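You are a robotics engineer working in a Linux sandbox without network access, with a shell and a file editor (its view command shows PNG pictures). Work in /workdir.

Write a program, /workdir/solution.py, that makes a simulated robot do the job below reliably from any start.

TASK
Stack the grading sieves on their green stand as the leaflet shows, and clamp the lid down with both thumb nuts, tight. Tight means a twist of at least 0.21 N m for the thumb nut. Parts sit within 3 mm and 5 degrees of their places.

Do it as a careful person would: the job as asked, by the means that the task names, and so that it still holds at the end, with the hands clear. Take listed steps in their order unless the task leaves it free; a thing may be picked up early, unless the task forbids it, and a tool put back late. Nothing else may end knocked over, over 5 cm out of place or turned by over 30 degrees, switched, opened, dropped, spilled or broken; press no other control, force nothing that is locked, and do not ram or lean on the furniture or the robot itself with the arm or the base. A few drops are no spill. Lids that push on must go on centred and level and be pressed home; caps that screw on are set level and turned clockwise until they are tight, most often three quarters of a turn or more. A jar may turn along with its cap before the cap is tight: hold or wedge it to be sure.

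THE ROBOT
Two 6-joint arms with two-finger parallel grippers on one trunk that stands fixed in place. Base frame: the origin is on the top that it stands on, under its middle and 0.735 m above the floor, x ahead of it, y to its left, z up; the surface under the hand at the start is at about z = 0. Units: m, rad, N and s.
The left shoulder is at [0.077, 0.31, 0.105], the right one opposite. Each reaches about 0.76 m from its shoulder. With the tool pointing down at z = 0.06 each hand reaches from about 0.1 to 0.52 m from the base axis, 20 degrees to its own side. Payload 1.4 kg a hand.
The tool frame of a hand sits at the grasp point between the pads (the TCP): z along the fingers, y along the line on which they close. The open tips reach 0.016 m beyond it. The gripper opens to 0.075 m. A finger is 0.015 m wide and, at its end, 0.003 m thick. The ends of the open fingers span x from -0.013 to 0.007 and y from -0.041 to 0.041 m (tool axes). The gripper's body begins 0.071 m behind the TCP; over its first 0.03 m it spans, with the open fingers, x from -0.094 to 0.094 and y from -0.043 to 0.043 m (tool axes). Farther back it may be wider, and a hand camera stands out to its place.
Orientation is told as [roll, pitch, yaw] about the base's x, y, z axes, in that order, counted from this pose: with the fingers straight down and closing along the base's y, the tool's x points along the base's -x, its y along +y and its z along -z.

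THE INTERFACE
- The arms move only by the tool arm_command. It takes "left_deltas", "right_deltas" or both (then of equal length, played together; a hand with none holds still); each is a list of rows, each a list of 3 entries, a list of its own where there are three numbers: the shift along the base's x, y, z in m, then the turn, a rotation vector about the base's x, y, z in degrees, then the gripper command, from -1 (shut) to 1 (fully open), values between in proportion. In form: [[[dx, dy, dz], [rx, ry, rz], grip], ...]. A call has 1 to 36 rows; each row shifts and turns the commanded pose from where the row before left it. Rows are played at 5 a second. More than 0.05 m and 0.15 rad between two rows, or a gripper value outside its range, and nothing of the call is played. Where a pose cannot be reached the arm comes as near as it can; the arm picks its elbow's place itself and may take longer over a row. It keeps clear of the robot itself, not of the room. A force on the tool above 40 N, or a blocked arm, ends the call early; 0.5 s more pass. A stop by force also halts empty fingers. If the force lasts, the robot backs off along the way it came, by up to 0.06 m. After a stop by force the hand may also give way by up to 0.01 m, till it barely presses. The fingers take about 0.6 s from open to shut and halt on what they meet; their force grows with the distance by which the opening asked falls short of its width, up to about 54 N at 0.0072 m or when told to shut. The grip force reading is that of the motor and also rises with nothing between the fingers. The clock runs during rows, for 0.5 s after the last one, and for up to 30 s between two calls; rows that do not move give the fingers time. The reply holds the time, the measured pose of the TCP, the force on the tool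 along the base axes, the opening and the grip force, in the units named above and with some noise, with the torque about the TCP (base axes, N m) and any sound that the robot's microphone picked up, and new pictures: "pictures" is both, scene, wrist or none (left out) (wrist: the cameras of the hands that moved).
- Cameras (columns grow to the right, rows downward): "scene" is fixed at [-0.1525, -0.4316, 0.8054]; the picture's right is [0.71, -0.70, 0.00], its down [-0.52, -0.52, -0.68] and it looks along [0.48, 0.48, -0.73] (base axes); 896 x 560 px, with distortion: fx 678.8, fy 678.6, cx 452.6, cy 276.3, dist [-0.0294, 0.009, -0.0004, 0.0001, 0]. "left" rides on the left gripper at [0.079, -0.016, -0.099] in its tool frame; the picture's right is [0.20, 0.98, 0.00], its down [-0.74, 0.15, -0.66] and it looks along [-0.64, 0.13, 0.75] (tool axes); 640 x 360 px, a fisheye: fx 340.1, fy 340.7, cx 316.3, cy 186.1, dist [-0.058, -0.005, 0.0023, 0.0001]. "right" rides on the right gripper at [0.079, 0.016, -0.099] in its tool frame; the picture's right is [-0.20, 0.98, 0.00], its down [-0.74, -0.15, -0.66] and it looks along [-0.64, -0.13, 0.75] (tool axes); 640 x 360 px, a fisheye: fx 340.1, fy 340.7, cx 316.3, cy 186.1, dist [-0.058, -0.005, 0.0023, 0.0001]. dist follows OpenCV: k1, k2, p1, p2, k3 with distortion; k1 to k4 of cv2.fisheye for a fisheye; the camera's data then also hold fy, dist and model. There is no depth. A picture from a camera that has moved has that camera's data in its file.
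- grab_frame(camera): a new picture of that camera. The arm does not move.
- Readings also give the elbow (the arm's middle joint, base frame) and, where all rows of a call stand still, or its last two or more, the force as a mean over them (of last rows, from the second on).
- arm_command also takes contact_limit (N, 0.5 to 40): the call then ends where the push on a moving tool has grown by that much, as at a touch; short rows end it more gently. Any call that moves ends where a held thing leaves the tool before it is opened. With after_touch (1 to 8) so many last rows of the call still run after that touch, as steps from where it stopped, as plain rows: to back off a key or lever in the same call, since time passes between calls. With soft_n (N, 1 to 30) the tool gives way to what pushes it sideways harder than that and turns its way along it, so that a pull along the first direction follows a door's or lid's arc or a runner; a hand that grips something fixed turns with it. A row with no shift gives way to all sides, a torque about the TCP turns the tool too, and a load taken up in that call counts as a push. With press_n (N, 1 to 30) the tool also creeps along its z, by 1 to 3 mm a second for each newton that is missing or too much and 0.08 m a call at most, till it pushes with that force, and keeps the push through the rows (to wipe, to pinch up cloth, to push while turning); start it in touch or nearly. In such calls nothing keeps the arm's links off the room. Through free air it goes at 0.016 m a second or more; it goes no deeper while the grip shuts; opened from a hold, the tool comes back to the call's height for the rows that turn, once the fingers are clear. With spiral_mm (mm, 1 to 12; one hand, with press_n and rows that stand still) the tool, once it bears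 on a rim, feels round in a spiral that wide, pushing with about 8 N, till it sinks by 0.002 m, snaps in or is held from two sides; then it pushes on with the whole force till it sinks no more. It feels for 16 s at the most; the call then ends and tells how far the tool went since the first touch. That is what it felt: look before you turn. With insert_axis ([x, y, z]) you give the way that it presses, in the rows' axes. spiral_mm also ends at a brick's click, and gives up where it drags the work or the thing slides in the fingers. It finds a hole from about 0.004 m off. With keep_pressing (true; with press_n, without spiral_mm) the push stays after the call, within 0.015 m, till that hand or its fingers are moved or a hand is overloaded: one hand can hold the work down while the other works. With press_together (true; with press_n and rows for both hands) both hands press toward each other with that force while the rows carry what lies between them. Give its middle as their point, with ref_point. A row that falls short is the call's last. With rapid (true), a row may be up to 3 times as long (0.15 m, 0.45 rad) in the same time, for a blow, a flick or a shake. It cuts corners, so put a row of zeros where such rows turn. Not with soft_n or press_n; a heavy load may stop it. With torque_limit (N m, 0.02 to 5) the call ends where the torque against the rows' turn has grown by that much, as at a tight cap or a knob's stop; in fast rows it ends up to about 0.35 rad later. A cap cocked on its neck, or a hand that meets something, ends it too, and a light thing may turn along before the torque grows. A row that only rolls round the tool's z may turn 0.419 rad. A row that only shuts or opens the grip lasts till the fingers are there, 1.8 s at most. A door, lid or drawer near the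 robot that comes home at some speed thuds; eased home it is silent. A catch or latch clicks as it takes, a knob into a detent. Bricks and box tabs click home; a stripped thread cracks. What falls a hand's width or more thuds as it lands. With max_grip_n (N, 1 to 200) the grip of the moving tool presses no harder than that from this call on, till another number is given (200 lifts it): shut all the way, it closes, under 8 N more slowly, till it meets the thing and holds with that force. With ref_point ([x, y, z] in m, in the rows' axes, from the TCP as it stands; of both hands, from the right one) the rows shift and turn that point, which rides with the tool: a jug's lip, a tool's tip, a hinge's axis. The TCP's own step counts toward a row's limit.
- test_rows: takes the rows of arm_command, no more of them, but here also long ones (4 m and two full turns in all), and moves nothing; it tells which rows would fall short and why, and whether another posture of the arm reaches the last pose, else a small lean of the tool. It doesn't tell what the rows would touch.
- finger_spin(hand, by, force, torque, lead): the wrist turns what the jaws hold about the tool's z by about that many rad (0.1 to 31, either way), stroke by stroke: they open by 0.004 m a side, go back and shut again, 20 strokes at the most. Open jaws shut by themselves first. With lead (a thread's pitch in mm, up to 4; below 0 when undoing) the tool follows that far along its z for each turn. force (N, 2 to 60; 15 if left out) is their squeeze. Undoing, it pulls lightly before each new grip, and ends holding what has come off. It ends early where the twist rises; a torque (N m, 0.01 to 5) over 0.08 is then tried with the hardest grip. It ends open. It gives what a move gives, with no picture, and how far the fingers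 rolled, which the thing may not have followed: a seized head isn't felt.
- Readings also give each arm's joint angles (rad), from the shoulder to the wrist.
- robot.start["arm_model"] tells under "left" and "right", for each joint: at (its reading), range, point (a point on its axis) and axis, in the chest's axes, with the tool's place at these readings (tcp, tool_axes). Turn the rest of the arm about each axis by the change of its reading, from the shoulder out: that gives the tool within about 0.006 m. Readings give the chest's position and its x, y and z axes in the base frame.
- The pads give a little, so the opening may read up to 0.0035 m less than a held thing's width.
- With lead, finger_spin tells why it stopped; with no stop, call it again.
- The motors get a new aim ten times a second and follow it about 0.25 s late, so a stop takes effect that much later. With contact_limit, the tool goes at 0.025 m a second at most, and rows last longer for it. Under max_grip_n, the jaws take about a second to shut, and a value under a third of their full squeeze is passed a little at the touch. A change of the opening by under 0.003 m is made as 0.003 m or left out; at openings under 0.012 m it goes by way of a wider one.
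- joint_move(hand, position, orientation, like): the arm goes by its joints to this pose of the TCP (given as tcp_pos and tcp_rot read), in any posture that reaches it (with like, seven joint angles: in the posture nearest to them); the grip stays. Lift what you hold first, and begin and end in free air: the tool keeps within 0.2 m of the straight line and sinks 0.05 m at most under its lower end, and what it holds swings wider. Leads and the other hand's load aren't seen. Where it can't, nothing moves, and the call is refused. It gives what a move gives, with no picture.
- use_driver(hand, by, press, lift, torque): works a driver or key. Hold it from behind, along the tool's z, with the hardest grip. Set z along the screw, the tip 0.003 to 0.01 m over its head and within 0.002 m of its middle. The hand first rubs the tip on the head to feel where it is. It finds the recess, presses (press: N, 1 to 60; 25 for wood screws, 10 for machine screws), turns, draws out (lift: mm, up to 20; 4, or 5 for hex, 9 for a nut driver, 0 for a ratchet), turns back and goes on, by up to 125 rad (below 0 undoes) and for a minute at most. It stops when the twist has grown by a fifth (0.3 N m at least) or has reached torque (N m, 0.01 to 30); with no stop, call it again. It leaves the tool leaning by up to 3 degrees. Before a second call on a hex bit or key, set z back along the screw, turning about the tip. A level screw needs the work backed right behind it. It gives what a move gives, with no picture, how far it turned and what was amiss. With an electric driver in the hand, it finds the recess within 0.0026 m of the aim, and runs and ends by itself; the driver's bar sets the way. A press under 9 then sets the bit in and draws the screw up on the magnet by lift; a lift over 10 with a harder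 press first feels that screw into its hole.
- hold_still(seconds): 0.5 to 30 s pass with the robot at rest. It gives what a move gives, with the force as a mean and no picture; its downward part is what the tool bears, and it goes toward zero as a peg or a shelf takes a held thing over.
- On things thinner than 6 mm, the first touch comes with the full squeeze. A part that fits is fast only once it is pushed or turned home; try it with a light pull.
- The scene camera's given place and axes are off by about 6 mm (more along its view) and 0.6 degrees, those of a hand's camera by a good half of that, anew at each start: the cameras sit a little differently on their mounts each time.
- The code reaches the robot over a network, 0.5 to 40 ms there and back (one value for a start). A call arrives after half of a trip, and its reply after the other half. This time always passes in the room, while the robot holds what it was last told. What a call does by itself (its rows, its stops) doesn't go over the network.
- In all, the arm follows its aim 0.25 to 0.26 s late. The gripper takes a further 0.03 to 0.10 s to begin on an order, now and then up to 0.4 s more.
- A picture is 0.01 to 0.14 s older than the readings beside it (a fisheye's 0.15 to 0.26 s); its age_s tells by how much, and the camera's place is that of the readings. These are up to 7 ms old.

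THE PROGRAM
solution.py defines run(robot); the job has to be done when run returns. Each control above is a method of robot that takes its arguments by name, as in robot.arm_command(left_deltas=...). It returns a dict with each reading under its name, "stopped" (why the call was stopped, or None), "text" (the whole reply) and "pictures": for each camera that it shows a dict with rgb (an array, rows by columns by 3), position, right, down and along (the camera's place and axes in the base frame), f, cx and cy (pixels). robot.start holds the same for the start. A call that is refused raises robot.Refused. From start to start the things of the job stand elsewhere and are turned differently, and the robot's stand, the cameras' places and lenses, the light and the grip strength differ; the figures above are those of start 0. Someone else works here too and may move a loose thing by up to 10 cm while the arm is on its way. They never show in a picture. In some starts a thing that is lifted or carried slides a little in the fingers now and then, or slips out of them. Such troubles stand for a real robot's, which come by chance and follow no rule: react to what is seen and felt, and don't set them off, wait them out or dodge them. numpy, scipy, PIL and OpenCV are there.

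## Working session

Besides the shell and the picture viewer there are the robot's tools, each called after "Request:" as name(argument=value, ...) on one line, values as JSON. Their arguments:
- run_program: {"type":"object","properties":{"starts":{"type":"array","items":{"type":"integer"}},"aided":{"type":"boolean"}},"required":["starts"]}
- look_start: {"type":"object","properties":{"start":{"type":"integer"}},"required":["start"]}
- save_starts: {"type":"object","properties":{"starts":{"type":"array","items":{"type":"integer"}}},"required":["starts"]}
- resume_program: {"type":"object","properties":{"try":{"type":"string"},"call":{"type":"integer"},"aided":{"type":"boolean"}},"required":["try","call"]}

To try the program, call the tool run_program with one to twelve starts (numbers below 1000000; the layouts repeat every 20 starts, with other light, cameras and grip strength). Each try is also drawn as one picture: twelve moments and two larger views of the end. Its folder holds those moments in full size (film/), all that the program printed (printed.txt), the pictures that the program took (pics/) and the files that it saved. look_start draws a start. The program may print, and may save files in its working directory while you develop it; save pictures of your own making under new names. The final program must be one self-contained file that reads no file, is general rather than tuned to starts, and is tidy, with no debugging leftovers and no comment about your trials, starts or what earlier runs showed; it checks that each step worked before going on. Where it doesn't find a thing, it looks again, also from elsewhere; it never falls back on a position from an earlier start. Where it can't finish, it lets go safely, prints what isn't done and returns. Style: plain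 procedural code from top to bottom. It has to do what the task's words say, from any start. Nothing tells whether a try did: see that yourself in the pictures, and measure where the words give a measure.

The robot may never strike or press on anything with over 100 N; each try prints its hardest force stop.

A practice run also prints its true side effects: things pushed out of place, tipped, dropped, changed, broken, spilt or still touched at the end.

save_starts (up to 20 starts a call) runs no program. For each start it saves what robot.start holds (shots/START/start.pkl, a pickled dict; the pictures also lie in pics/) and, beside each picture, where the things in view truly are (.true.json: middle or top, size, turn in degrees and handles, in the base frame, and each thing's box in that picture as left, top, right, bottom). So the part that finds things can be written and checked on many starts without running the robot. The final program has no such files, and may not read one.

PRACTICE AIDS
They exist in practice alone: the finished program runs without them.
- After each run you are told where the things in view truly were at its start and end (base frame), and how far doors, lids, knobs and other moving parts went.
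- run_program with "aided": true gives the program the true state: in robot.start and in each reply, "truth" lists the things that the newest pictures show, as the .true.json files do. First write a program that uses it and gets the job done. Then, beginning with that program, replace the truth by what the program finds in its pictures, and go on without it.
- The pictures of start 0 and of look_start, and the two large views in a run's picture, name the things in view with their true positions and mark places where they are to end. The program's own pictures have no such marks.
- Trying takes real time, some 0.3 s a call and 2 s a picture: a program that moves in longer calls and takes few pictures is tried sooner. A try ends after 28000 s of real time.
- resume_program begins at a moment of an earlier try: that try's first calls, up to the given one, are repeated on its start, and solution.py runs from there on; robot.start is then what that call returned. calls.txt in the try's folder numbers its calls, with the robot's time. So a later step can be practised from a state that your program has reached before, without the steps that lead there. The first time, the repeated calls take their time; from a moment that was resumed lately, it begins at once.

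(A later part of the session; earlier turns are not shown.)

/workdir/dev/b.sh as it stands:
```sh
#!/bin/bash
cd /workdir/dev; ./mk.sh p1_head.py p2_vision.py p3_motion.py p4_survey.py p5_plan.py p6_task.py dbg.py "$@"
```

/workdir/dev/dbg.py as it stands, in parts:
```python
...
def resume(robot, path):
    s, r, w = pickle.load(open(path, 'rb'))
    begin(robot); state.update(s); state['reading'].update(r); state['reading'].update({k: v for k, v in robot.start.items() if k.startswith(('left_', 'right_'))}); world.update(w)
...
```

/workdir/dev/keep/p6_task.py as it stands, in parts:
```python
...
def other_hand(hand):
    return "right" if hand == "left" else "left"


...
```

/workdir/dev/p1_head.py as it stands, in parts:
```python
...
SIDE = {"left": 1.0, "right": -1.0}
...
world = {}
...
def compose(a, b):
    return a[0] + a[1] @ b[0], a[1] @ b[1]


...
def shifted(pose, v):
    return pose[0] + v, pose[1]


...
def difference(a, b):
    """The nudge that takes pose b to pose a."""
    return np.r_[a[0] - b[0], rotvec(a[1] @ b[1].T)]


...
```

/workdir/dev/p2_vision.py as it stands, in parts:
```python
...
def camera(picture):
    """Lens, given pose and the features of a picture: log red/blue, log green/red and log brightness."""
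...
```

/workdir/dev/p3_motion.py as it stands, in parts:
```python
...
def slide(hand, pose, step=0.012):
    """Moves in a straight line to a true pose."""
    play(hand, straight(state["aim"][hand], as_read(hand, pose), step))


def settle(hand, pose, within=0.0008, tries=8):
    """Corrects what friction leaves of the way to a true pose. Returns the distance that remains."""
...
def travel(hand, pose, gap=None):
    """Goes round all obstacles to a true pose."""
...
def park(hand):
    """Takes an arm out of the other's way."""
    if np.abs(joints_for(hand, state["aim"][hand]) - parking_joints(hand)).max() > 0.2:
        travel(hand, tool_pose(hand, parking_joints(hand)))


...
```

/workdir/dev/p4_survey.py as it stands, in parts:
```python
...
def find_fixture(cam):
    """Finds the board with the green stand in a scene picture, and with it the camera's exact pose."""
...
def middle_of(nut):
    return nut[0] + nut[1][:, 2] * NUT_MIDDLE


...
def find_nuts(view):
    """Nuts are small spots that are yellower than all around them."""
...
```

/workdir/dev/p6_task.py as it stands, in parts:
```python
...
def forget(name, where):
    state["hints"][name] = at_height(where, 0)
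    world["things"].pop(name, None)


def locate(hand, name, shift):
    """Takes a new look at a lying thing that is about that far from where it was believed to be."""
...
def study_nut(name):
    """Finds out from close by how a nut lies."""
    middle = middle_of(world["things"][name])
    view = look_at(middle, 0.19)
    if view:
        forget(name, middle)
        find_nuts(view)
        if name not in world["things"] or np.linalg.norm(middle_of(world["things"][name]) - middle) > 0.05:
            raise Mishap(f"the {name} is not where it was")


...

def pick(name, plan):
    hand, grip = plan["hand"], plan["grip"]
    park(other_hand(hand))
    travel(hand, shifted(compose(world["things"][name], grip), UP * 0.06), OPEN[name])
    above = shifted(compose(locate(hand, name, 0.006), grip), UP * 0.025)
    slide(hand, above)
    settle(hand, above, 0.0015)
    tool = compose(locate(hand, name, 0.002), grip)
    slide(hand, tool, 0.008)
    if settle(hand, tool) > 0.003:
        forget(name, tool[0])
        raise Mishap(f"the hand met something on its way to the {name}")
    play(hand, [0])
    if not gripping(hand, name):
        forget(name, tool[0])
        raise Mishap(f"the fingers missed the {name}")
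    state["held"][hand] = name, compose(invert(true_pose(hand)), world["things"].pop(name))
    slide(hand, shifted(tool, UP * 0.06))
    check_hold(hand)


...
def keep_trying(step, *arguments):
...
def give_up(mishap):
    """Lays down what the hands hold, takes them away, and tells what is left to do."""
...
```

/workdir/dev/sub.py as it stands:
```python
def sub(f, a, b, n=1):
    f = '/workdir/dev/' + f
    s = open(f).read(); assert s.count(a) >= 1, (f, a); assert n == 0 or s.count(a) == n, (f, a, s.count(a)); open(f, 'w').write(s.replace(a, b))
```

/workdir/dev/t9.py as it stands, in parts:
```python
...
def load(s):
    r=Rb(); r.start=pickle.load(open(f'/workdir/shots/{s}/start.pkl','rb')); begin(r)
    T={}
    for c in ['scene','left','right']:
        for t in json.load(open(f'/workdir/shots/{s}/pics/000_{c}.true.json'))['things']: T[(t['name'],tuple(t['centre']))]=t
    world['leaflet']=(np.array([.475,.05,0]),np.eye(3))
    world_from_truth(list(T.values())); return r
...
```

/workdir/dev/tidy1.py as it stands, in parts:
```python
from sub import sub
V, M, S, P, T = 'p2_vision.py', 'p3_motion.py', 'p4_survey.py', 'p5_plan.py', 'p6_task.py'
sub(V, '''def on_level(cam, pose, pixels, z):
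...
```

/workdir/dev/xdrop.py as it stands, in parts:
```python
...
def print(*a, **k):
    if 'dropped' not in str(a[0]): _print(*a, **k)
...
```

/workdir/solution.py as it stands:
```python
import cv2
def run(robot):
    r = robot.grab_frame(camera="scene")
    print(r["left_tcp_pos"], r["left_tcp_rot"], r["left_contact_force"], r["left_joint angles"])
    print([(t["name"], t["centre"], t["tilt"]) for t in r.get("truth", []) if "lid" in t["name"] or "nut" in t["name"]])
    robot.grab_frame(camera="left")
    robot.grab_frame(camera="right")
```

```bash
cd /workdir/dev && cp p6_task.py keep/p6_task_ctx9.py && cat > e1.py <<'EOF'
from sub import sub
sub('p6_task.py', '''def pick(name, plan):
    hand, grip = plan["hand"], plan["grip"]
    park(other_hand(hand))
    travel(hand, shifted(compose(world["things"][name], grip), UP * 0.06), OPEN[name])
    above = shifted(compose(locate(hand, name, 0.006), grip), UP * 0.025)
    slide(hand, above)
    settle(hand, above, 0.0015)
    tool = compose(locate(hand, name, 0.002), grip)
    slide(hand, tool, 0.008)
    if settle(hand, tool) > 0.003:
        forget(name, tool[0])
''', '''def leaning_like(tool, planned):
    """The tool's pose, turned about its closing line back to the lean for which the room was checked."""
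    closing = tool[1][:, 1]
    return tool[0], rot(closing * (difference(planned, tool)[3:] @ closing)) @ tool[1]


def pick(name, plan):
    hand, grip = plan["hand"], plan["grip"]
    planned = compose(world["things"][name], grip)
    park(other_hand(hand))
    travel(hand, shifted(planned, UP * 0.06), OPEN[name])
    above = shifted(leaning_like(compose(locate(hand, name, 0.006), grip), planned), UP * 0.025)
    slide(hand, above)
    settle(hand, above, 0.0015)
    tool = leaning_like(compose(locate(hand, name, 0.002), grip), planned)
    slide(hand, tool, 0.008)
    if settle(hand, tool) > 0.003:
        forget(name, tool[0])
        slide(hand, shifted(tool, UP * 0.012))
        slide(hand, shifted(tool, UP * 0.06))
''')
sub('p6_task.py', '''        forget(name, middle)
        find_nuts(view)
''', '''        for nut in NUTS:
            if nut in world["things"] and np.linalg.norm(middle_of(world["things"][nut]) - middle) < 0.05:
                forget(nut, middle)
        find_nuts(view)
''')
EOF
python3 e1.py; cd /workdir/runs/031_start410; grep -n "look5[0-3]" trace.txt | cut -c1-60; grep -n ">> " trace.txt | tail -30 | head -8;  awk '$2>360 && $2<371' calls.txt | tr '\n' ';'
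cd /workdir/dev; cat > t41.py <<'EOF'
import pickle
for d,i,o in (('031_start402',68,'s402.pkl'),('031_start410',53,'s410.pkl')):
    L=pickle.load(open(f'/workdir/runs/{d}/log.pkl','rb')); pickle.dump(L[i]['snap'],open(o,'wb')); print(L[i]['snap'][0]['t'], L[i]['snap'][0]['mishaps'], list(L[i]['snap'][2]['things']))
EOF
python3 t41.py; cat mk.sh
```

```text
175:   look50 c225 l ok d [0.5 0.4 1. ] [ 0.  -0.1  0.2] sd 
184:   look51 c228 l ok d [-0.3 -0.2 -0.3] [-0.  -0.  -0.1] 
193:   look52 c230 l ok d [ 0.1 -0.1  0.3] [-0.  -0.  -0.1] 
202:   look53 c232 l ok d [ 0.3  0.2 -0.4] [-0.  -0.   0.2] 
179:>> start_nut c225 t356.6 first nut
180:>> find c225 t356.6 first nut
182:>> study_nut c225 t356.6 first nut
183:>> look_at c225 t356.6
187:>> recover c228 t362.0
188:>> start_nut c228 t362.0 first nut
189:>> find c228 t362.0 first nut
191:>> study_nut c228 t362.0 first nut
286 361.0 s hold_still;287 362.0 s hold_still;288 362.1 s grab_frame;289 362.9 s grab_frame;290 364.6 s arm_command;291 365.6 s hold_still;292 365.6 s grab_frame;293 366.7 s grab_frame;294 368.4 s arm_command;295 369.4 s hold_still;296 369.5 s grab_frame;297 369.7 s grab_frame;598.1 2 ['pan', 'fine', 'medium', 'coarse', 'lid', 'second nut', 'first nut']
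369.4 9 ['second nut', 'pan', 'fine', 'medium', 'coarse', 'lid', 'first nut']
#!/bin/bash
cd /workdir/dev; cat "$@" > ../solution.py; python3 -m py_compile ../solution.py
```

```bash
cd /workdir/dev && cat > xres.py <<'EOF'
def _run(robot):
    resume(robot, '/workdir/dev/s402.pkl' if robot.start['t'] > 500 else '/workdir/dev/s410.pkl')
    try:
        keep_trying(clamp)
        for hand in SIDE:
            keep_trying(park, hand)
        print("The grader is stacked and both nuts are tight.")
    except Mishap as mishap:
        give_up(mishap)
EOF
./b.sh xres.py
```

```text
(no output)
```

Request:
resume_program(try="031_start402", call=425)

```text
start 402: the program ran to its end; ended at 1038 s after 265 calls; force stops 0; side effects: none; picture: runs/033_start402/film.png
truly, at the start (base frame, m): catch pan middle [0.231, -0.124, 0.03], turned -90.0 degrees; fine sieve middle [0.348, 0.376, 0.03], turned -95.0 degrees; medium sieve middle [0.24, -0.263, 0.03], turned 142.0 degrees; coarse sieve middle [0.231, 0.216, 0.03], turned -90.0 degrees; clamp lid middle [0.391, -0.159, 0.03], turned -78.0 degrees; thumb nut middle [0.23, 0.132, 0.018], turned -145.0 degrees; thumb nut middle [0.491, 0.232, 0.009], turned -175.0 degrees; sieve leaflet middle [0.571, -0.107, 0.133], turned -89.0 degrees; sieve stand middle [0.341, 0.046, 0.101], turned -90.0 degrees; sieve work board middle [0.301, 0.046, 0.005], turned -90.0 degrees
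truly, at the end (base frame, m): catch pan middle [0.342, 0.046, 0.048], turned -52.0 degrees; fine sieve middle [0.342, 0.047, 0.082], turned -157.0 degrees; medium sieve middle [0.342, 0.046, 0.116], turned -104.0 degrees; coarse sieve middle [0.341, 0.046, 0.15], turned -172.0 degrees; clamp lid middle [0.341, 0.045, 0.183], turned -90.0 degrees; thumb nut middle [0.341, -0.024, 0.189], turned -54.0 degrees; thumb nut middle [0.341, 0.116, 0.189], turned 154.0 degrees
c575 The grader is stacked and both nuts are tight.
c575 ! calls 575 looks 42 real 543 s
```

Request:
resume_program(try="031_start410", call=295)

```text
start 410: the program ran to its end; ended at 505 s after 77 calls; force stops 0; side effects: none; picture: runs/034_start410/film.png
truly, at the start (base frame, m): catch pan middle [0.281, -0.074, 0.03], turned -90.0 degrees; fine sieve middle [0.413, 0.415, 0.03], turned -88.0 degrees; medium sieve middle [0.286, -0.203, 0.03], turned -74.0 degrees; coarse sieve middle [0.281, 0.266, 0.03], turned -90.0 degrees; clamp lid middle [0.441, -0.109, 0.03], turned -78.0 degrees; thumb nut middle [0.405, 0.308, 0.018], turned 83.0 degrees; thumb nut middle [0.41, 0.217, 0.018], turned -13.0 degrees; sieve stand middle [0.391, 0.096, 0.101], turned -90.0 degrees; sieve work board middle [0.351, 0.096, 0.005], turned -90.0 degrees; sieve leaflet middle [0.617, -0.04, 0.133], turned -90.0 degrees
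truly, at the end (base frame, m): catch pan middle [0.392, 0.096, 0.048], turned -19.0 degrees; fine sieve middle [0.393, 0.096, 0.082], turned -149.0 degrees; medium sieve middle [0.392, 0.096, 0.116], turned -46.0 degrees; coarse sieve middle [0.391, 0.097, 0.15], turned -152.0 degrees; clamp lid middle [0.39, 0.097, 0.183], turned -90.0 degrees; thumb nut middle [0.406, 0.245, 0.022], turned 93.0 degrees; thumb nut middle [0.391, 0.026, 0.191], turned -13.0 degrees; sieve stand middle [0.391, 0.096, 0.101], turned -90.0 degrees; sieve work board middle [0.351, 0.096, 0.005], turned -90.0 degrees; sieve leaflet middle [0.617, -0.04, 0.133], turned -90.0 degrees
c292 Traceback (most recent call last):
  File "solution.py", line 1944, in run
    try: _run(robot)
         ~~~~^^^^^^^
  File "solution.py", line 1951, in _run
    keep_trying(clamp)
    ~~~~~~~~~~~^^^^^^^
  File "solution.py", line 1818, in keep_trying
    return step(*arguments)
  File "solution.py", line 1786, in clamp
    start_nut(name)
    ~~~~~~~~~^^^^^^
  File "solution.py", line 1928, in g
    r = fn(*a, **k)
  File "solution.py", line 1660, in start_nut
    plan = fetch(name)
  File "solution.py", line 1619, in fetch
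    find(name)
    ~~~~^^^^^^
  File "solution.py", line 1928, in g
    r = fn(*a, **k)
  File "solution.py", line 1408, in find
    survey(scene_view(scene_picture()))
           ~~~~~~~~~~^^^^^^^^^^^^^^^^^
  File "solution.py", line 1012, in scene_view
    return {"cam": cam, "eye": state["scene"], "mask": lens_mask(cam)}
                               ~~~~~^^^^^^^^^
KeyError: 'scene'

c292 ! calls 292 looks 16 real 214 s
```

```bash
cd /workdir/dev && python3 - <<'EOF'
from sub import sub
sub('xres.py', "    try:\n", "    kept = dict(world); assert find_fixture(camera(loadstart())); world.update(kept)\n    try:\n")
open('xres.py','a').write('''def loadstart():
    import json, glob
    f = sorted(glob.glob('/workdir/runs/031_start410/pics/*scene.png'))[0]
    p = json.load(open(f[:-4] + '.json')); p['rgb'] = cv2.imread(f)[..., ::-1].copy(); return p
''')
EOF
ls /workdir/runs/031_start410/pics | grep scene | head -4; ./b.sh xres.py; head -30 /workdir/runs/033_start402/trace.txt | cut -c1-210
```

```text
000_scene.json
000_scene.png
007_scene.json
007_scene.png
>> start_nut c352 t598.1 first nut
>> find c352 t598.1 first nut
>> study_nut c352 t598.1 first nut
>> look_at c352 t598.1
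   look0 c354 l ok d [ 0.3 -0.7  0.4] [ 0. -0. -0.] sd [0.2 0.4 0.2] board:78/1.00 plate:52/0.77 seat:20/0.65 rods:28/0.89 pan:36/0.89 fine:60/0.85 medium:56/0.84
   nut 47 0.74 79 [334.1 152.5  16.2]<yaw 72 tilt 47>
   plan first nut {rating: 0.26, hand: left, grip: [-1.9 -1.1 22.4]<yaw 30 tilt 154>, axes: <yaw -43 tilt 154>, rod: -1, last: -82.99}
   relay first nut {rating: 1.25, hand: left, grip: [-1.9 -0.5 22.7]<yaw -165 tilt 180>, pose: [272.3 234.4   9. ]<yaw 28 tilt 0>}
>> pick c354 t600.0 first nut
   look1 c356 l ok d [ 0.5  0.7 -0.4] [-0.  -0.4  0.1] sd [0.1 0.3 0.1] board:85/0.99 plate:72/0.81 seat:20/0.75 rods:36/1.00 pan:35/0.83 fine:27/0.85 medium:28/0.82 coarse:14/0.86 first nut:57/0.79 | first nut
   look2 c359 l ok d [ 0.3 -0.3  0.3] [ 0. -0.  0.] sd [0.2 0.4 0.1] board:82/1.00 plate:56/0.70 seat:15/0.80 rods:25/1.00 pan:17/0.94 fine:27/0.89 medium:14/0.93 first nut:80/0.82 | first nut [337.2 153.5  16.
   look3 c364 l ok d [-0.5  0.2 -0.2] [-0.   0.1 -0.1] sd [0.2 0.3 0.1] board:92/0.97 plate:78/0.78 seat:20/0.80 rods:26/0.88 pan:36/0.83 fine:19/0.68 medium:14/0.71 coarse:8/0.75 first nut:55/0.67 | first nut 
>> put_down c364 t615.4 left
   look4 c366 l ok d [-0.2 -0.6  0.2] [0.1 0.1 0.4] sd [0.2 0.4 0.2] board:64/0.97 plate:83/0.93 seat:20/0.85 rods:40/1.00 tips:1/1.00 pan:36/0.83 fine:57/0.89 medium:43/0.88 coarse:23/0.91 first nut:57/0.86 | 
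     lower c378 p [276.3 236.   34.4] lag [1.5 0.2 7.6] [ 0.2 -0.   0.1] F [-0.8, 0.1, 5.9] T [-0.05, 0.06, -0.01] open 0.0284 56.1
        h/miss/sag 13.9/1.1/-1.9 10.9/0.5/-1.9 8.4/0.2/-2.4 4.3/0.7/-1.3 4.3/0.7/-1.3 4.0/0.9/-1.0 3.9/0.3/-0.9 2.1/0.9/-2.1 -0.9/1.4/-2.1 -1.3/1.6/-4.7 -1.4/1.8/-7.6
>> find c380 t636.7 first nut
>> study_nut c380 t636.7 first nut
>> look_at c380 t636.7
   look5 c382 l ok d [-0.   0.3 -0.1] [-0.  -0.   0.1] sd [0.4 0.4 0.2] board:53/0.96 plate:66/0.67 seat:20/0.90 rods:14/0.93 pan:33/0.97 fine:43/0.95 medium:28/1.00 coarse:27/1.00 lid:40/0.90
   nut 2 0.93 86 [274.4 236.    9.1]<yaw -0 tilt 2>
   plan first nut {rating: 0.93, hand: left, grip: [-3.3 -0.6 21.8]<yaw 10 tilt 146>, axes: <yaw -13 tilt 146>, rod: -1, last: -97.99}
>> pick c382 t644.1 first nut
   look6 c384 l ok d [ 0.1 -0.5  0.5] [ 0.   0.1 -0.1] sd [0.4 0.2 0.1] board:59/0.98 plate:36/0.36 seat:14/0.93 rods:40/0.97 tips:17/1.00 pan:23/0.78 fine:36/0.97 medium:30/1.00 coarse:25/0.96 lid:44/0.98 firs
   look7 c387 l ok d [-0.7  0.2  0. ] [-0.  -0.1 -0.1] sd [0.4 0.2 0.1] board:52/0.83 plate:50/0.46 seat:13/1.00 rods:40/0.93 tips:3/1.00 pan:22/0.82 fine:28/1.00 medium:25/1.00 coarse:20/0.80 lid:3/1.00 first 
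   look8 c393 l ok d [ 0.2 -0.5 -0.2] [-0.   0.  -0.1] sd [0.4 0.2 0.1] board:53/0.98 plate:37/0.30 seat:14/1.00 rods:40/1.00 tips:17/1.00 pan:23/0.78 fine:35/0.97 medium:29/1.00 coarse:25/0.96 lid:42/1.00 firs
   look9 c395 l ok d [-1.9 -1.6 -3.3] [ 0.7  0.3 -0.1] sd [0.2 0.1 0.2] board:38/0.97 rods:21/0.81 tips:25/0.72 medium:3/0.00 coarse:7/0.14 lid:198/0.93 first nut:65/0.97 | first nut [344.1 -13.4 212.9] tilt 1.
>> insert c395 t665.0 left
   look10 c399 l ok d [-0.3 -0.4 -0.6] [ 0.   0.1 -0.1] sd [0.2 0.1 0.1] board:54/0.96 rods:25/0.76 tips:26/0.73 medium:3/0.00 coarse:15/0.27 lid:210/0.95 first nut:67/0.94 | first nut [343.6 -15.7 204.7] tilt 
   offset [0. 0.] 0.00
```

Request:
resume_program(try="031_start410", call=295)

```text
start 410: the program ran to its end; ended at 870 s after 296 calls; force stops 0; side effects: none; picture: runs/035_start410/film.png
truly, at the start (base frame, m): catch pan middle [0.281, -0.074, 0.03], turned -90.0 degrees; fine sieve middle [0.413, 0.415, 0.03], turned -88.0 degrees; medium sieve middle [0.286, -0.203, 0.03], turned -74.0 degrees; coarse sieve middle [0.281, 0.266, 0.03], turned -90.0 degrees; clamp lid middle [0.441, -0.109, 0.03], turned -78.0 degrees; thumb nut middle [0.405, 0.308, 0.018], turned 83.0 degrees; thumb nut middle [0.41, 0.217, 0.018], turned -13.0 degrees; sieve stand middle [0.391, 0.096, 0.101], turned -90.0 degrees; sieve work board middle [0.351, 0.096, 0.005], turned -90.0 degrees; sieve leaflet middle [0.617, -0.04, 0.133], turned -90.0 degrees
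truly, at the end (base frame, m): catch pan middle [0.392, 0.096, 0.048], turned -19.0 degrees; fine sieve middle [0.393, 0.096, 0.082], turned -149.0 degrees; medium sieve middle [0.392, 0.096, 0.116], turned -46.0 degrees; coarse sieve middle [0.391, 0.096, 0.15], turned -152.0 degrees; clamp lid middle [0.391, 0.097, 0.183], turned -91.0 degrees; thumb nut middle [0.391, 0.166, 0.189], turned -50.0 degrees; thumb nut middle [0.391, 0.026, 0.189], turned 18.0 degrees
c483 The grader is stacked and both nuts are tight.
c483 ! calls 483 looks 44 real 892 s
```

```bash
cd /workdir; grep -h "tighten\|sweep\|Trying\|SOUND\|STOP" runs/035_start410/trace.txt runs/033_start402/trace.txt | cut -c1-200; cd dev; python3 final.py; sed -n 1,375p p2_vision.py
```

```text
   sweep [[1.1, 0.2, 0.1], [0.4, 2.2, 3.8], [1.7, 1.5, -0.0], [2.4, 0.5, 0.7]] [-0.02, 0.0, 0.04, 0.04]
   sweep [[2.5, -0.0, 0.4], [1.6, 2.1, 2.3], [2.1, 0.9, 1.4], [2.2, 0.5, 1.1]] [-0.03, 0.03, 0.03, 0.03]
>> tighten c422 t769.7 -1
   tighten first nut [0.   0.   0.04 0.06 0.01 0.02 0.04 0.01 0.03 0.   0.03] 0.03
   tighten first nut [0.   0.   0.01 0.03 0.03 0.1  0.18 0.37 0.35] 0.03
>> tighten c445 t804.6 1
   tighten second nut [0.   0.   0.04 0.03 0.08 0.12 0.1  0.06 0.11 0.17 0.08 0.01] 0.03
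   tighten second nut [0.   0.   0.08 0.21 0.19 0.2  0.18 0.35 0.53] 0.03
>> tighten c472 t846.4 -1
   tighten first nut [0.   0.   0.3  0.42 0.56] 0.03
   sweep [[-0.1, -1.9, -3.5], [-0.7, -0.9, -0.1], [0.3, -1.5, -2.9], [0.7, -1.4, -2.5]] [0.0, 0.02, 0.04, 0.03]
   sweep [[-0.9, -3.0, -2.1], [-0.3, -0.6, -0.7], [-0.3, -1.8, -1.6], [-0.0, -1.6, -1.3]] [0.0, 0.0, 0.05, -0.03]
>> tighten c518 t948.4 -1
   tighten first nut [0.   0.   0.02 0.02 0.02 0.06 0.1  0.15 0.25 0.27 0.3  0.36] 0.03
   tighten first nut [0.   0.   0.54 0.67] 0.03
>> tighten c537 t975.2 1
   tighten second nut [0.   0.   0.08 0.06 0.11 0.13 0.17 0.18 0.14 0.26 0.27 0.19 0.19 0.2 ] 0.03
   tighten second nut [0.   0.   0.18 0.26 0.3  0.33 0.38 0.39] 0.03
>> tighten c565 t1016.0 -1
   tighten first nut [0.   0.   0.38 0.59] 0.03
unused top: ['run'] twice: []
1845 lines, longest 127 over 130: 0


# ---------------------------------------------------------------- cameras

def camera(picture):
    """Lens, given pose and the features of a picture: log red/blue, log green/red and log brightness."""
    logs = np.log(cv2.GaussianBlur(picture["rgb"].astype(np.float32), (0, 0), 0.8) + 12)
    axes = np.array([picture["right"], picture["down"], picture["along"]], float).T
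    return {"pose": (np.array(picture["position"], float), axes), "rgb": picture["rgb"],
            "f": np.array([picture["f"], picture.get("fy", picture["f"])]), "c": np.array([picture["cx"], picture["cy"]]),
            "dist": np.array(picture.get("dist", np.zeros(5)), float), "fisheye": picture.get("model") == "fisheye",
            "features": np.dstack([logs[..., 0] - logs[..., 2], logs[..., 1] - logs[..., 0], logs.mean(2)])}


def stretch(cam, t):
    k = cam["dist"]
    if cam["fisheye"]:
        return 1 + t * (k[0] + t * (k[1] + t * (k[2] + t * k[3])))
    return 1 + t * (k[0] + t * (k[1] + t * k[4]))


def project(cam, pose, P):
    X = (np.asarray(P, float) - pose[0]) @ pose[1]
    r = np.hypot(X[..., 0], X[..., 1]) + 1e-12
    a = np.arctan2(r, X[..., 2])
    a = a if cam["fisheye"] else np.tan(np.minimum(a, 1.3))
    return X[..., :2] * (a * stretch(cam, np.minimum(a * a, 2.0)) / r)[..., None] * cam["f"] + cam["c"]


def sample(image, pixels, outside=0):
    g = np.asarray(pixels, np.float32)
    flat = g if g.ndim == 3 else g[None]
    values = cv2.remap(image, flat[..., 0], flat[..., 1], cv2.INTER_LINEAR, borderValue=(outside,) * 3)
    return values if g.ndim == 3 else values[0]


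# ---------------------------------------------------------------- edge models
# An edge is an array with a row for each point: place (3), tangent (3), outward direction (3), the change of the
# features on going outward (3; zeros for any change), and the radius by which the edge is rounded (1).

LEAFLET_SLOPE = ry(np.arctan2(LEAFLET_LEAN, LEAFLET_TOP))
ANY, LIGHTER, DARKER = (0, 0, 0), (0, 0, 1), (0, 0, -1)
OFF_WOOD, OFF_GREEN, OFF_STEEL, OFF_BRASS = (-1, 0, 0), (0.3, -0.8, 0.1), (1, 0, 0), (-0.7, 0, 0.2)
OFF_BAND = {"fine": (0.7, -0.3, 0), "medium": (-0.6, 0, 0), "coarse": (-0.3, 0.6, 0)}


def edge(P, T, out, change, rounding=0.0):
    rows = np.empty((len(P), 13))
    rows[:, :3], rows[:, 3:6], rows[:, 6:9], rows[:, 9:12], rows[:, 12] = P, T, out, change, rounding
    return rows


def line_edge(a, b, n, out, change, rounding=0.0):
    a, b = np.asarray(a, float), np.asarray(b, float)
    return edge(a + (b - a) * ((np.arange(n) + 0.5) / n)[:, None], unit(b - a), out, change, rounding)


def ring_edge(pose, height, radius, n, change, arc=(0, np.pi), rounding=0.0, out=(1, 0)):
    """An arc, given by its middle and half its angle; out is the outward direction's radial and upward part."""
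    a = arc[0] + arc[1] * ((2 * np.arange(n) + 1) / n - 1)
    c, s, (x, y, z) = np.cos(a)[:, None], np.sin(a)[:, None], pose[1].T
    radial = c * x + s * y
    P = pose[0] + z * height + (radius - rounding * out[0]) * radial
    return edge(P, c * y - s * x, out[0] * radial + out[1] * z, change, rounding)


def in_sight(eye, pose, radius):
    """The arcs of a cylinder that face the eye and that face away from it."""
    d = pose[1].T @ (eye - pose[0])
    a, half = np.arctan2(d[1], d[0]), np.arccos(min(radius / (np.hypot(d[0], d[1]) + 1e-9), 0.9))
    return (a, half - 0.12), (a + np.pi, np.pi - half)


def flank_edges(eye, pose, low, high, radius, n, change):
    """Both sides of a cylinder's outline."""
    z = pose[1][:, 2]
    out = unit(np.cross(z, pose[0] - eye))
    return np.vstack([line_edge(pose[0] + z * low, pose[0] + z * high, n, s * out, change, radius) for s in (1, -1)])


def slab_edges(eye, pose, half, low, high, spacing, change, rounding=0.0):
    """The outline of a flat box as seen from above."""
    edges = []
    for k in range(4):
        out, along = (pose[1] @ rz(k * np.pi / 2)).T[:2]
        middle = pose[0] + out * (half[k % 2] - rounding)
        middle = middle + pose[1][:, 2] * (low + rounding if (eye - middle) @ out > 0 else high - rounding)
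        reach = along * (half[1 - k % 2] - 2 * rounding - 0.001)
        count = int(2 * half[1 - k % 2] / spacing + 0.37)
        edges.append(line_edge(middle - reach, middle + reach, count, out, change, rounding))
    return np.vstack(edges)


def finger_edges(gap):
    """The fingers' outlines in the tool's frame."""
    corners = np.array([[8.2, 1.7, 11], [8.2, 6.1, -13.8], [8.3, 21.1, -50], [-10.8, -1.0, 3.3], [-63.9, 2.4, -54.8]]) * 1e-3
    edges = []
    for s in (1, -1):
        P = (corners + [0, gap / 2, 0]) * [1, s, 1]
        edges += [line_edge(P[0], P[1], 12, [0, s, 0], LIGHTER), line_edge(P[1], P[2], 24, [0, s, 0], LIGHTER),
                  line_edge(P[3], P[4], 24, [0, -s, 0], LIGHTER)]
    return np.vstack(edges)


def finger_mask(cam, mount, gap):
    """The pixels that the gripper covers."""
    mask = np.zeros(cam["rgb"].shape[:2], np.uint8)
    tip = [[8, 0, 16], [8, 3, 16], [0, 0, 16], [8, 6, -14], [8, 0, -14], [-26, 0, -14], [-24, 5, -14]]
    root = [[8, 6, -14], [8, 0, -14], [-26, 0, -14], [8, 22, -50], [8, 23, -64], [8, 2, -64], [-70, 2, -60], [-70, 23, -64]]
    hulls = [(np.array(h) * 1e-3 + [0, gap / 2, 0]) * [1, s, 1] for h in (tip, root) for s in (1, -1)]
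    hulls.append(np.array([[0.008, y, z] for y in np.linspace(-0.05, 0.05, 5) for z in (-0.064, -0.085)]))
    for P in hulls:
        cv2.fillConvexPoly(mask, cv2.convexHull(np.round(project(cam, mount, P)).astype(np.int32)), 1)
    return np.maximum(cv2.dilate(mask, np.ones((7, 7))), lens_mask(cam))


def lens_mask(cam):
    """The dark corners of a fisheye picture."""
    v, u = np.indices(cam["rgb"].shape[:2])
    return (cam["fisheye"] & (np.hypot(u - cam["c"][0], v - cam["c"][1]) > 0.97 * cam["f"][0])).astype(np.uint8)


def hidden(eye, P, solids):
    """Which points lie behind one of the solids: (pose, a cylinder's radius or a box's half sizes, low, high)."""
    behind = np.zeros(len(P), bool)
    end = 1 - 0.002 / np.linalg.norm(P - eye, axis=1)
    for pose, size, low, high in solids:
        e, d = (eye - pose[0]) @ pose[1], (P - eye) @ pose[1] + 1e-12
        if np.isscalar(size):
            a, b = (d[:, :2] ** 2).sum(1), d[:, :2] @ e[:2]
            root = np.sqrt(np.maximum(b * b - a * (e[:2] @ e[:2] - size ** 2), 0))
            spans = [((-b - root) / a, (-b + root) / a)]
        else:
            spans = [((-size[i] - e[i]) / d[:, i], (size[i] - e[i]) / d[:, i]) for i in (0, 1)]
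        spans = np.sort(spans + [((low - e[2]) / d[:, 2], (high - e[2]) / d[:, 2])], axis=1)
        behind |= np.maximum(spans[:, 0].max(0), 0) < np.minimum(spans[:, 1].min(0), end)
    return behind


# ---------------------------------------------------------------- fitting models to a picture

def edge_places(eye, rows):
    across = unit(np.cross(rows[:, 3:6], rows[:, :3] - eye))
    return rows[:, :3] + across * (rows[:, 12] * np.sign((across * rows[:, 6:9]).sum(1)))[:, None]


def thinned(pixels):
    """Picks points so that they lie some pixels apart."""
    way = np.cumsum(np.linalg.norm(np.diff(pixels, axis=0, prepend=pixels[:1]), axis=1)) // 2.5
    return np.diff(way, prepend=-1) > 0


def edge_peaks(cam, mask, pixels, normals, change, reach):
    """Across each model point: the offsets searched, how much each looks like its edge, and the exact offsets."""
    steps = np.arange(-reach - 1, reach + 1.01, 0.5)
    grid = pixels[:, None] + steps[None, :, None] * normals[:, None]
    along = (normals[:, ::-1] * [1, -1])[:, None]
    profile = sum(sample(cam["features"], grid + a * along) for a in (-1.3, 0, 1.3)) / 3
    slope = profile[:, 4:] - profile[:, :-4]
    steps, grid = steps[2:-2], grid[:, 2:-2]
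    any_change = np.linalg.norm(slope * [1, 1, 0.7], axis=2)
    strength = np.where(change.any(1)[:, None], (slope * change[:, None]).sum(2), any_change)
    before, here, after = strength[:, :-2], strength[:, 1:-1], strength[:, 2:]
    found = (here > before) & (here >= after) & (here > 0.04) & (sample(mask, grid, 1)[:, 1:-1] == 0)
    exact = steps[1:-1] + np.where(found, 0.25 * (before - after) / np.minimum(before - 2 * here + after, -1e-9), 0)
    return steps[1:-1], found * np.minimum(here / 0.14, 1), exact


def coarse_search(steps, peaks, J, offset, cov, precision, reach):
    """The step of the parameters that puts most model points on edges, by random search that narrows down."""
    step, rows = np.zeros(J.shape[1]), np.arange(len(J))
    for blur in np.geomspace(max(reach / 6, 1.5), 1.2, 6):
        near = gaussian_filter1d(maximum_filter1d(peaks, int(2 * blur) | 1, axis=1), 1.4 * blur, axis=1)
        near[:, [0, -1]] = 0
        X = chance.multivariate_normal(step, cov, 1200)
        X[0] = step
        index = np.clip(np.round((X @ J.T - steps[0]) * 2).astype(int), 0, len(steps) - 1)
        score = near[rows, index].sum(1) - (((X + offset) @ precision) * (X + offset)).sum(1)
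        top = X[np.argsort(-score)[:40]]
        step, cov = top[:12].mean(0), 1.3 * np.cov(top.T).reshape(cov.shape)
    return step


def fit_edges(cam, model, mean, cov, mask, start=None, spread=None):
    """Finds x for which model(x) = (camera pose, {name: edge}, solids) lies on the picture's edges.

    mean and cov tell what is known beforehand; the search begins at start and covers spread.
    Returns x, its covariance, the picture's own evidence (normal equations about x), and for each name the
    number of points in view and the share of them that lie on an edge.
    """
    x, precision = np.array(mean if start is None else start, float), np.linalg.inv(cov)
    spread = cov if spread is None else spread
    size = np.array(mask.shape[::-1])
    mask = cv2.copyMakeBorder(mask[3:-3, 3:-3], 3, 3, 3, 3, cv2.BORDER_CONSTANT, value=1)

    def pixels_at(x):
        pose, edges, _ = model(x)
        return project(cam, pose, edge_places(pose[0], np.vstack(list(edges.values()))))

    for share in (1.0, 0.1, 0.0, 0.0):
        pose, edges, solids = model(x)
        rows = np.vstack(list(edges.values()))
        names = np.concatenate([[name] * len(e) for name, e in edges.items()])
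        P = edge_places(pose[0], rows)
        u = project(cam, pose, P)
        normals = unit(project(cam, pose, P + 1e-4 * rows[:, 3:6]) - u)[:, ::-1] * [1, -1]
        normals *= np.sign(((project(cam, pose, P + 1e-4 * rows[:, 6:9]) - u) * normals).sum(1))[:, None]
        J = np.stack([((pixels_at(x + 1e-6 * e) - u) * normals).sum(1) / 1e-6 for e in np.eye(len(x))], 1)
        keep = (u > 2).all(1) & (u < size - 3).all(1) & ((P - pose[0]) @ pose[1][:, 2] > 0) & (np.abs(J).max(1) < 3e4)
        keep &= ~hidden(pose[0], P, solids) & thinned(u)
        if share == 0:
            keep &= sample(mask, u, 1) == 0
        if keep.sum() < 8:
            return {"x": x, "cov": cov, "A": 0 * cov, "b": 0 * x, "quality": 0.0, "seen": {name: (0, 0.0) for name in edges}}
        u, normals, J, rows, names = u[keep], normals[keep], J[keep], rows[keep], names[keep]
        reach = int(np.clip(3 * np.percentile(np.sqrt(share * ((J @ spread) * J).sum(1)), 90), 5, 70))
        steps, peaks, exact = edge_peaks(cam, mask, u, normals, rows[:, 9:12], reach)
        step = coarse_search(steps, peaks, J, x - mean, share * spread, precision, reach) if reach > 5 else 0 * x
        for width in (2.5, 2, 1.5, 1.2, 1, 1):
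            misses = exact - (J @ step)[:, None]
            nearest = np.arange(len(u)), (peaks * np.exp(-0.5 * (misses / (1.3 * width)) ** 2)).argmax(1)
            miss = misses[nearest]
            weight = 0.7 * peaks[nearest] / (1 + (miss / width) ** 2) ** 2
            A, b = (J * weight[:, None]).T @ J, (J * weight[:, None]).T @ miss
            last = np.linalg.solve(A + precision, b - precision @ (x + step - mean))
            step = step + last
        x = x + step
    hit = (peaks[nearest] > 0) & (np.abs(miss) < 1.5)
    counts = {name: int((names == name).sum()) for name in edges}
    seen = {name: (count, float(hit[names == name].sum() / max(count, 1))) for name, count in counts.items()}
    quality = float((peaks[nearest] * np.exp(-0.5 * miss ** 2)).mean())
    return {"x": x, "cov": np.linalg.inv(A + precision), "A": A, "b": b - A @ last, "quality": quality, "seen": seen}


def agreement(fit, names):
    """The number of these edges' points that were confirmed, and their share of those in view."""
    hits = sum(fit["seen"][name][0] * fit["seen"][name][1] for name in names)
    return hits, hits / max(sum(fit["seen"][name][0] for name in names), 1)


def best_fit(names, *arguments, start, spread):
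    """Fits as fit_edges does, and searches again more widely while the named edges agree badly."""
    fits = []
    for scale in (1, 0.4, 3, 6):
        fits.append(fit_edges(*arguments, start=start, spread=spread * scale))
        if agreement(fits[-1], names)[1] > 0.75:
            break
    return max(fits, key=lambda fit: agreement(fit, names)[0])


def find_mount(hand, cam):
    """The camera's pose in the tool's frame, from where it sees the open fingers."""
    s = SIDE[hand]
    along, right = unit(np.array([-0.6428, s * 0.1334, 0.7543])), np.array([s * 0.2032, 0.9791, 0])
    right = unit(right - along * (right @ along))
    drawn = np.array([0.079, -s * 0.0165, -0.0987]), np.array([right, np.cross(along, right), along]).T
    edges, cov = {"fingers": finger_edges(opening(hand))}, np.diag([0.0035 ** 2] * 3 + [0.004 ** 2] * 3)
    fit = fit_edges(cam, lambda x: (nudged(drawn, x), edges, []), np.zeros(6), cov, lens_mask(cam))
    return nudged(drawn, fit["x"])


# ---------------------------------------------------------------- models of the things
# A thing's pose has its origin in the middle of its foot; world["things"] holds those that are not in a hand.

def all_poses():
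    return {**{name: world[name] for name in ("board", "stand", "leaflet") if name in world}, **world["things"]}


def all_solids(but=None):
    return [solid for name, pose in all_poses().items() if name != but for solid in solids_of(name, pose)]


def rod_foot(k, stand=None):
    stand = stand or world["stand"]
    return stand[0] + stand[1][:, 1] * ROD_OFFSET * k


def board_edges(eye, pose):
    return slab_edges(eye, pose, BOARD_HALF, 0, BOARD_TOP, 0.01, OFF_WOOD)


def leaflet_edges(_, pose):
    corners = [pose[0] + pose[1] @ [LEAFLET_LEAN * up, LEAFLET_HALF * side, LEAFLET_TOP * up]
               for up, side in ((0, 1), (0, -1), (1, -1), (1, 1))]
    return np.vstack([line_edge(a, b, 30, unit(a + b - corners[0] - corners[2]), DARKER)
                      for a, b in zip(corners, corners[1:] + corners[:1])])


def stand_edges(eye, pose):
    edges = {"plate": slab_edges(eye, pose, PLATE_HALF, PLATE_LOW, PLATE_TOP, 0.005, OFF_GREEN, PLATE_ROUND)}
    near, far = in_sight(eye, pose, SEAT_OUTER)
    edges["seat"] = np.vstack([ring_edge(pose, SEAT_TOP, SEAT_OUTER, 20, DARKER, near),
                               ring_edge(pose, SEAT_TOP, SEAT_INNER, 20, LIGHTER, (far[0], 1.1))])
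    rods = [(rod_foot(k, pose), pose[1]) for k in (1, -1)]
    edges["rods"] = np.vstack([flank_edges(eye, rod, 0.04, 0.165, ROD_RADIUS, 20, ANY) for rod in rods])
    edges["tips"] = np.vstack([flank_edges(eye, rod, 0.165, ROD_TOP - 0.002, THREAD_RADIUS, 12, ANY) for rod in rods])
    return edges


def sieve_edges(eye, name, pose):
    near, far = in_sight(eye, pose, RIM_RADIUS)
    band = OFF_BAND.get(name, ANY)
    edges = [flank_edges(eye, pose, BAND_LOW, BAND_HIGH, RIM_RADIUS, 6, band)]
    if name in OFF_BAND:
        edges += [ring_edge(pose, z, RIM_RADIUS, 24, band, near, out=(0, s)) for z, s in ((BAND_LOW, -1), (BAND_HIGH, 1))]
    if name not in world["stack"][1:]:
        edges.append(ring_edge(pose, SHOULDER, RIM_RADIUS, 12 if name in OFF_BAND else 24, ANY, near))
    if name not in world["stack"][:-1]:
        edges += [ring_edge(pose, SIEVE_HEIGHT - BEAD, RIM_RADIUS, 44, ANY, far, BEAD),
                  ring_edge(pose, BEAD_LOW, RIM_RADIUS, 20, OFF_STEEL, near),
                  ring_edge(pose, SIEVE_HEIGHT - BEAD, MOUTH_RADIUS, 20, ANY, near, BEAD, (-1, 0))]
    return np.vstack(edges)


def lid_edges(eye, pose):
    holes = [ring_edge(shifted(pose, pose[1][:, 0] * ROD_OFFSET * k), BAR_TOP, HOLE_RADIUS, 14, ANY) for k in (1, -1)]
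    discs = [ring_edge(pose, LID_DISC, DISC_RADIUS, 30, ANY, (k * np.pi / 2, 1.2)) for k in (1, -1)]
    bar = slab_edges(eye, pose, BAR_HALF, BAR_TOP, BAR_TOP, 0.003, ANY)
    facing = ((eye - bar[:, :3]) * bar[:, 6:9]).sum(1) > 0
    beyond = np.abs((bar[:, :3] - pose[0]) @ pose[1][:, 0]) > RIM_RADIUS
    under = bar[beyond] - np.r_[pose[1][:, 2] * (BAR_TOP - BAR_LOW), np.zeros(10)]
    far = in_sight(eye, pose, KNOB_RADIUS)[1]
    return np.vstack(holes + discs + [bar[facing | beyond], under[facing[beyond]],
                                      ring_edge(pose, KNOB_TOP - KNOB_ROUND, KNOB_RADIUS, 12, LIGHTER, far, KNOB_ROUND),
                                      flank_edges(eye, pose, KNOB_TOP - 0.014, KNOB_TOP - 0.002, KNOB_RADIUS, 4, LIGHTER)])


def drum_edges(eye, pose, low, high, radius, n, change):
    """The outline of a cylinder: the arc of its lower end, that of its upper end, and its flanks."""
    arcs = in_sight(eye, pose, radius)
    level = pose[1][:, 2] @ (eye - pose[0])
    return [ring_edge(pose, low, radius, n, change, arcs[int(level < low)], out=(1, -1)),
            ring_edge(pose, high, radius, n, change, arcs[int(level > high)], out=(1, 1)),
            flank_edges(eye, pose, low, high, radius, n // 6, change)]


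def face_in_sight(eye, nut):
    """The height of that end of a nut which the eye sees."""
    return NUT_HEIGHT * (nut[1][:, 2] @ (eye - nut[0]) > NUT_HEIGHT / 2)


def nut_edges(eye, pose):
    face, near = face_in_sight(eye, pose), in_sight(eye, pose, NUT_RADIUS)[0]
    hub = ring_edge(pose, 0, HUB_RADIUS, 14, OFF_BRASS, near, out=(1, -1)) if face else ring_edge(pose, 0, HUB_RADIUS, 20, ANY)
    bore = ring_edge(pose, face, BORE_RADIUS, 10, ANY)
    brim = ring_edge(pose, max(face, HUB_HEIGHT), NUT_RADIUS, 14, ANY, near)
    return np.vstack(drum_edges(eye, pose, HUB_HEIGHT, NUT_HEIGHT, NUT_RADIUS, 24, OFF_BRASS) + [hub, bore, brim])


def edges_of(eye, name, pose):
    if name == "stand":
        return stand_edges(eye, pose)
    if name in ROUND_PARTS:
        return {name: sieve_edges(eye, name, pose)}
    return {name: {"board": board_edges, "leaflet": leaflet_edges, "lid": lid_edges}.get(name, nut_edges)(eye, pose)}


def solids_of(name, pose):
    """Cylinders and boxes that a thing fills."""
    if name == "leaflet":
        return [(compose(pose, (np.array([0.003, 0, 0]), LEAFLET_SLOPE)), (0.001, LEAFLET_HALF - 0.002), 0, LEAFLET_TOP)]
    if name == "board":
        return [(pose, np.subtract(BOARD_HALF, 0.001), 0, BOARD_TOP - 0.001)]
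    if name == "stand":
        return [(pose, np.subtract(PLATE_HALF, 0.002), PLATE_LOW, PLATE_TOP - 0.002)]
    if name in ROUND_PARTS:
        return [(pose, RIM_RADIUS - 0.003, SHOULDER, SIEVE_HEIGHT - 0.004)]
    if name == "lid":
        return [(pose, RIM_RADIUS - 0.001, 0.008, LID_DISC - 0.001),
                (pose, np.subtract(BAR_HALF, 0.0005), BAR_LOW + 0.0005, BAR_TOP - 0.0005),
                (pose, KNOB_RADIUS - 0.001, BAR_TOP + 0.004, KNOB_TOP - 0.001)]
    return [(pose, NUT_RADIUS - 0.0006, HUB_HEIGHT + 0.0004, NUT_HEIGHT - 0.0004),
            (pose, HUB_RADIUS - 0.0006, 0.0004, HUB_HEIGHT)]
```

```bash
cd /workdir; cat > dev/t42.py <<'EOF'
import glob,re,numpy as np
fin={0:[],1:[]}; free=[]; rows=[]
for f in sorted(glob.glob('/workdir/runs/0[23]*/trace.txt')):
    if int(f.split('/')[3][:3])<25: continue
    t=re.sub(r'\n +(?=[-0-9])',' ',open(f).read())
    seq=[(m[0],np.array(m[1].split(),float)[2:]) for m in re.findall(r'tighten (first|second) nut \[([^\]]*)\]',t)]
    if not seq: continue
    a=[s for n,s in seq if n=='first']; b=[s for n,s in seq if n=='second']
    if not b: continue
    fin[0].append(a[-1].max()); fin[1].append(b[-1].max())
    free+=list(a[0][:4]) if len(a[0])>7 else []
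    rows.append((b[-1].max(),f.split('/')[3],' | '.join(n[0]+' '+' '.join('%d'%round(v*100) for v in s) for n,s in seq)))
for k in fin: print(k,len(fin[k]),np.percentile(fin[k],[0,10,50,90,100]))
print('free',len(free),np.percentile(free,[0,5,50,95,100]))
rows.sort()
for r in rows[:8]+rows[-3:]: print(r[1],r[2])
EOF
python3 dev/t42.py; grep -l -i "crack" runs/*/trace.txt | head
```

```text
0 26 [0.36 0.43 0.56 0.59 0.64]
1 26 [0.34  0.365 0.445 0.64  0.74 ]
free 88 [-0.06   -0.0265  0.03    0.0765  0.15  ]
027_start325 f 4 -2 1 15 16 19 33 30 38 35 | s 3 5 15 16 9 14 15 17 20 19 | s 15 9 25 22 18 26 26 28 34 34 | f 45 56
025_start104 f 5 1 6 5 -1 0 -2 2 2 4 | f -1 8 7 12 14 19 29 40 48 | s 15 18 25 25 28 29 32 33 35 36 | f 47 44
025_start105 f -2 -1 6 5 1 7 8 14 23 20 | f 34 36 | s 9 10 4 10 12 13 19 11 17 17 | s 18 21 26 21 27 28 35 36 | f 31 54 57
027_start214 f 27 34 15 18 46 52 | s 10 6 7 12 17 20 24 24 26 19 18 27 | s 23 28 29 35 26 37 | f 42 51
027_start328 f 5 2 2 4 3 7 9 11 19 | f 38 34 43 | s 10 13 13 19 20 18 11 8 16 17 | s 16 29 30 20 37 39 | f 29 35 39
027_start330 f 8 3 8 7 7 8 7 3 7 | f 5 13 27 26 33 34 32 22 21 45 | s 9 7 8 16 17 21 22 21 15 20 19 21 20 15 20 | s 17 31 27 34 39 | f 50 59
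033_start402 f 2 2 2 6 10 15 25 27 30 36 | f 54 67 | s 8 6 11 13 17 18 14 26 27 19 19 20 | s 18 26 30 33 38 39 | f 38 59
025_start103 f 4 -3 -2 4 10 4 -5 3 0 -1 | f 8 7 2 4 3 5 9 12 21 25 26 | f 32 44 45 | s 6 10 7 13 16 18 13 20 17 17 22 | s 26 26 22 27 26 28 40 36 | f 18 58 49
025_start109 f -1 1 4 4 -2 0 1 5 | f 10 5 7 9 15 26 32 34 39 49 | s 5 9 6 7 3 11 13 18 16 16 | s 25 16 25 21 21 28 28 31 65 60 | f 33 34 46 54
027_start324 f 4 1 7 2 0 8 8 4 5 3 | f 4 7 8 10 14 14 19 40 29 38 | s 6 6 7 5 13 17 15 16 21 23 24 | s 25 16 19 22 26 30 28 59 69 | f 40 53
027_start326 f -1 -4 -1 -2 0 -1 -4 -5 | f -2 0 0 0 1 3 0 -1 | f 5 9 5 3 6 16 17 39 | f 37 41 | s 5 8 15 14 12 13 19 18 14 | s 6 12 26 19 21 22 30 27 30 31 63 74 | f 35 36
```

```bash
cd /workdir/dev; ls -t x*.py | head -40 | tr '\n' ' '; grep -l -i "twist\|torque" x*.py; ls ../runs | awk -F_ '{print $1}' | uniq -c | tr '\n' ' '; grep -il "tight\|twist" ../runs/0[01]*/printed.txt ../runs/0[01]*/trace.txt 2>/dev/null | tr '\n' ' '; python3 - <<'EOF'
exec(open('t42.py').read().split('for k in fin')[0])
rows.sort()
for r in rows[8:-3]: print(r[1][-3:],r[2][r[2].index('| s')-20:])
EOF
```

```text
xres.py xdrop.py x409.py x332.py       1 002       1 003       1 004       1 005       1 006       1 007       1 008       1 009       1 010       1 011       1 012       1 013       1 014       1 015       1 016      10 017       1 018       1 019       4 020       1 021       2 022      12 023      12 024      12 025      12 026      12 027       1 028      12 029       1 030       6 031       1 032       1 033       1 034       1 035 ../runs/019_start0/printed.txt ../runs/019_start0/trace.txt 111  21 27 31 | f 38 59 | s 2 10 13 16 21 17 16 26 17 18 15 19 | s 18 20 31 31 40 39 | f 32 48 48
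102 2 13 22 16 25 34 36 | s 8 8 5 2 10 10 9 13 4 4 | s 21 17 25 19 23 21 35 41 | f 32 54 56
337  f 8 20 27 34 35 44 | s 7 7 12 12 10 18 14 20 19 24 | s 15 21 24 24 31 41 40 | f 20 56 64
107  24 30 | f 33 44 44 | s 14 12 16 18 16 19 17 22 15 16 22 | s 19 32 34 34 37 44 | f 31 3 31 55 43
108 f 11 19 24 34 36 40 | s 7 13 10 12 12 14 17 18 14 | s 20 23 24 23 26 25 13 35 30 30 44 | f 40 58
100  7 7 24 25 35 25 44 | s 14 11 3 14 16 19 17 21 20 19 18 | s 30 30 24 26 30 33 40 45 | f 36 37
110  8 11 8 14 20 37 39 | s 8 14 9 14 14 14 15 15 10 17 | s 16 28 33 32 36 45 | f 51 47
106  7 14 6 16 24 36 36 | s 11 15 12 14 12 16 24 16 16 21 12 21 | s 31 27 33 43 47 | f 31 29 28 31 64 59
409  26 47 | f 18 50 47 | s 27 36 48 | f 12 28 33 56 36
410 f 1 3 3 10 18 37 35 | s 4 3 8 12 10 6 11 17 8 1 | s 8 21 19 20 18 35 53 | f 30 42 56
332  28 30 35 | f 43 44 | s 6 17 16 18 31 18 20 24 21 18 23 28 23 25 19 26 16 | s 22 54 30 34 | f 57 51
101 3 11 20 22 33 41 47 | s 3 13 14 15 18 16 19 22 24 18 29 17 | s 16 24 27 26 26 29 34 40 55 | f 51 42
331 4 3 1 7 17 16 37 36 | s 10 8 9 11 15 18 21 23 22 17 20 14 | s 17 16 22 27 33 27 56 49 | f 49 50
329 0 22 24 31 37 32 38 | s 3 2 1 4 -1 0 6 6 2 2 | s 5 14 16 13 20 16 14 22 15 20 24 17 14 60 | s 31 22 55 58 | f 50 58
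327  21 | f 22 29 36 42 | s 9 7 14 15 11 12 16 23 16 12 13 | s 21 23 17 20 25 28 30 32 54 39 | f 7 12 8 11 10 18 18 51 | f 29 18 8 56 49 | s 7 46 63
```

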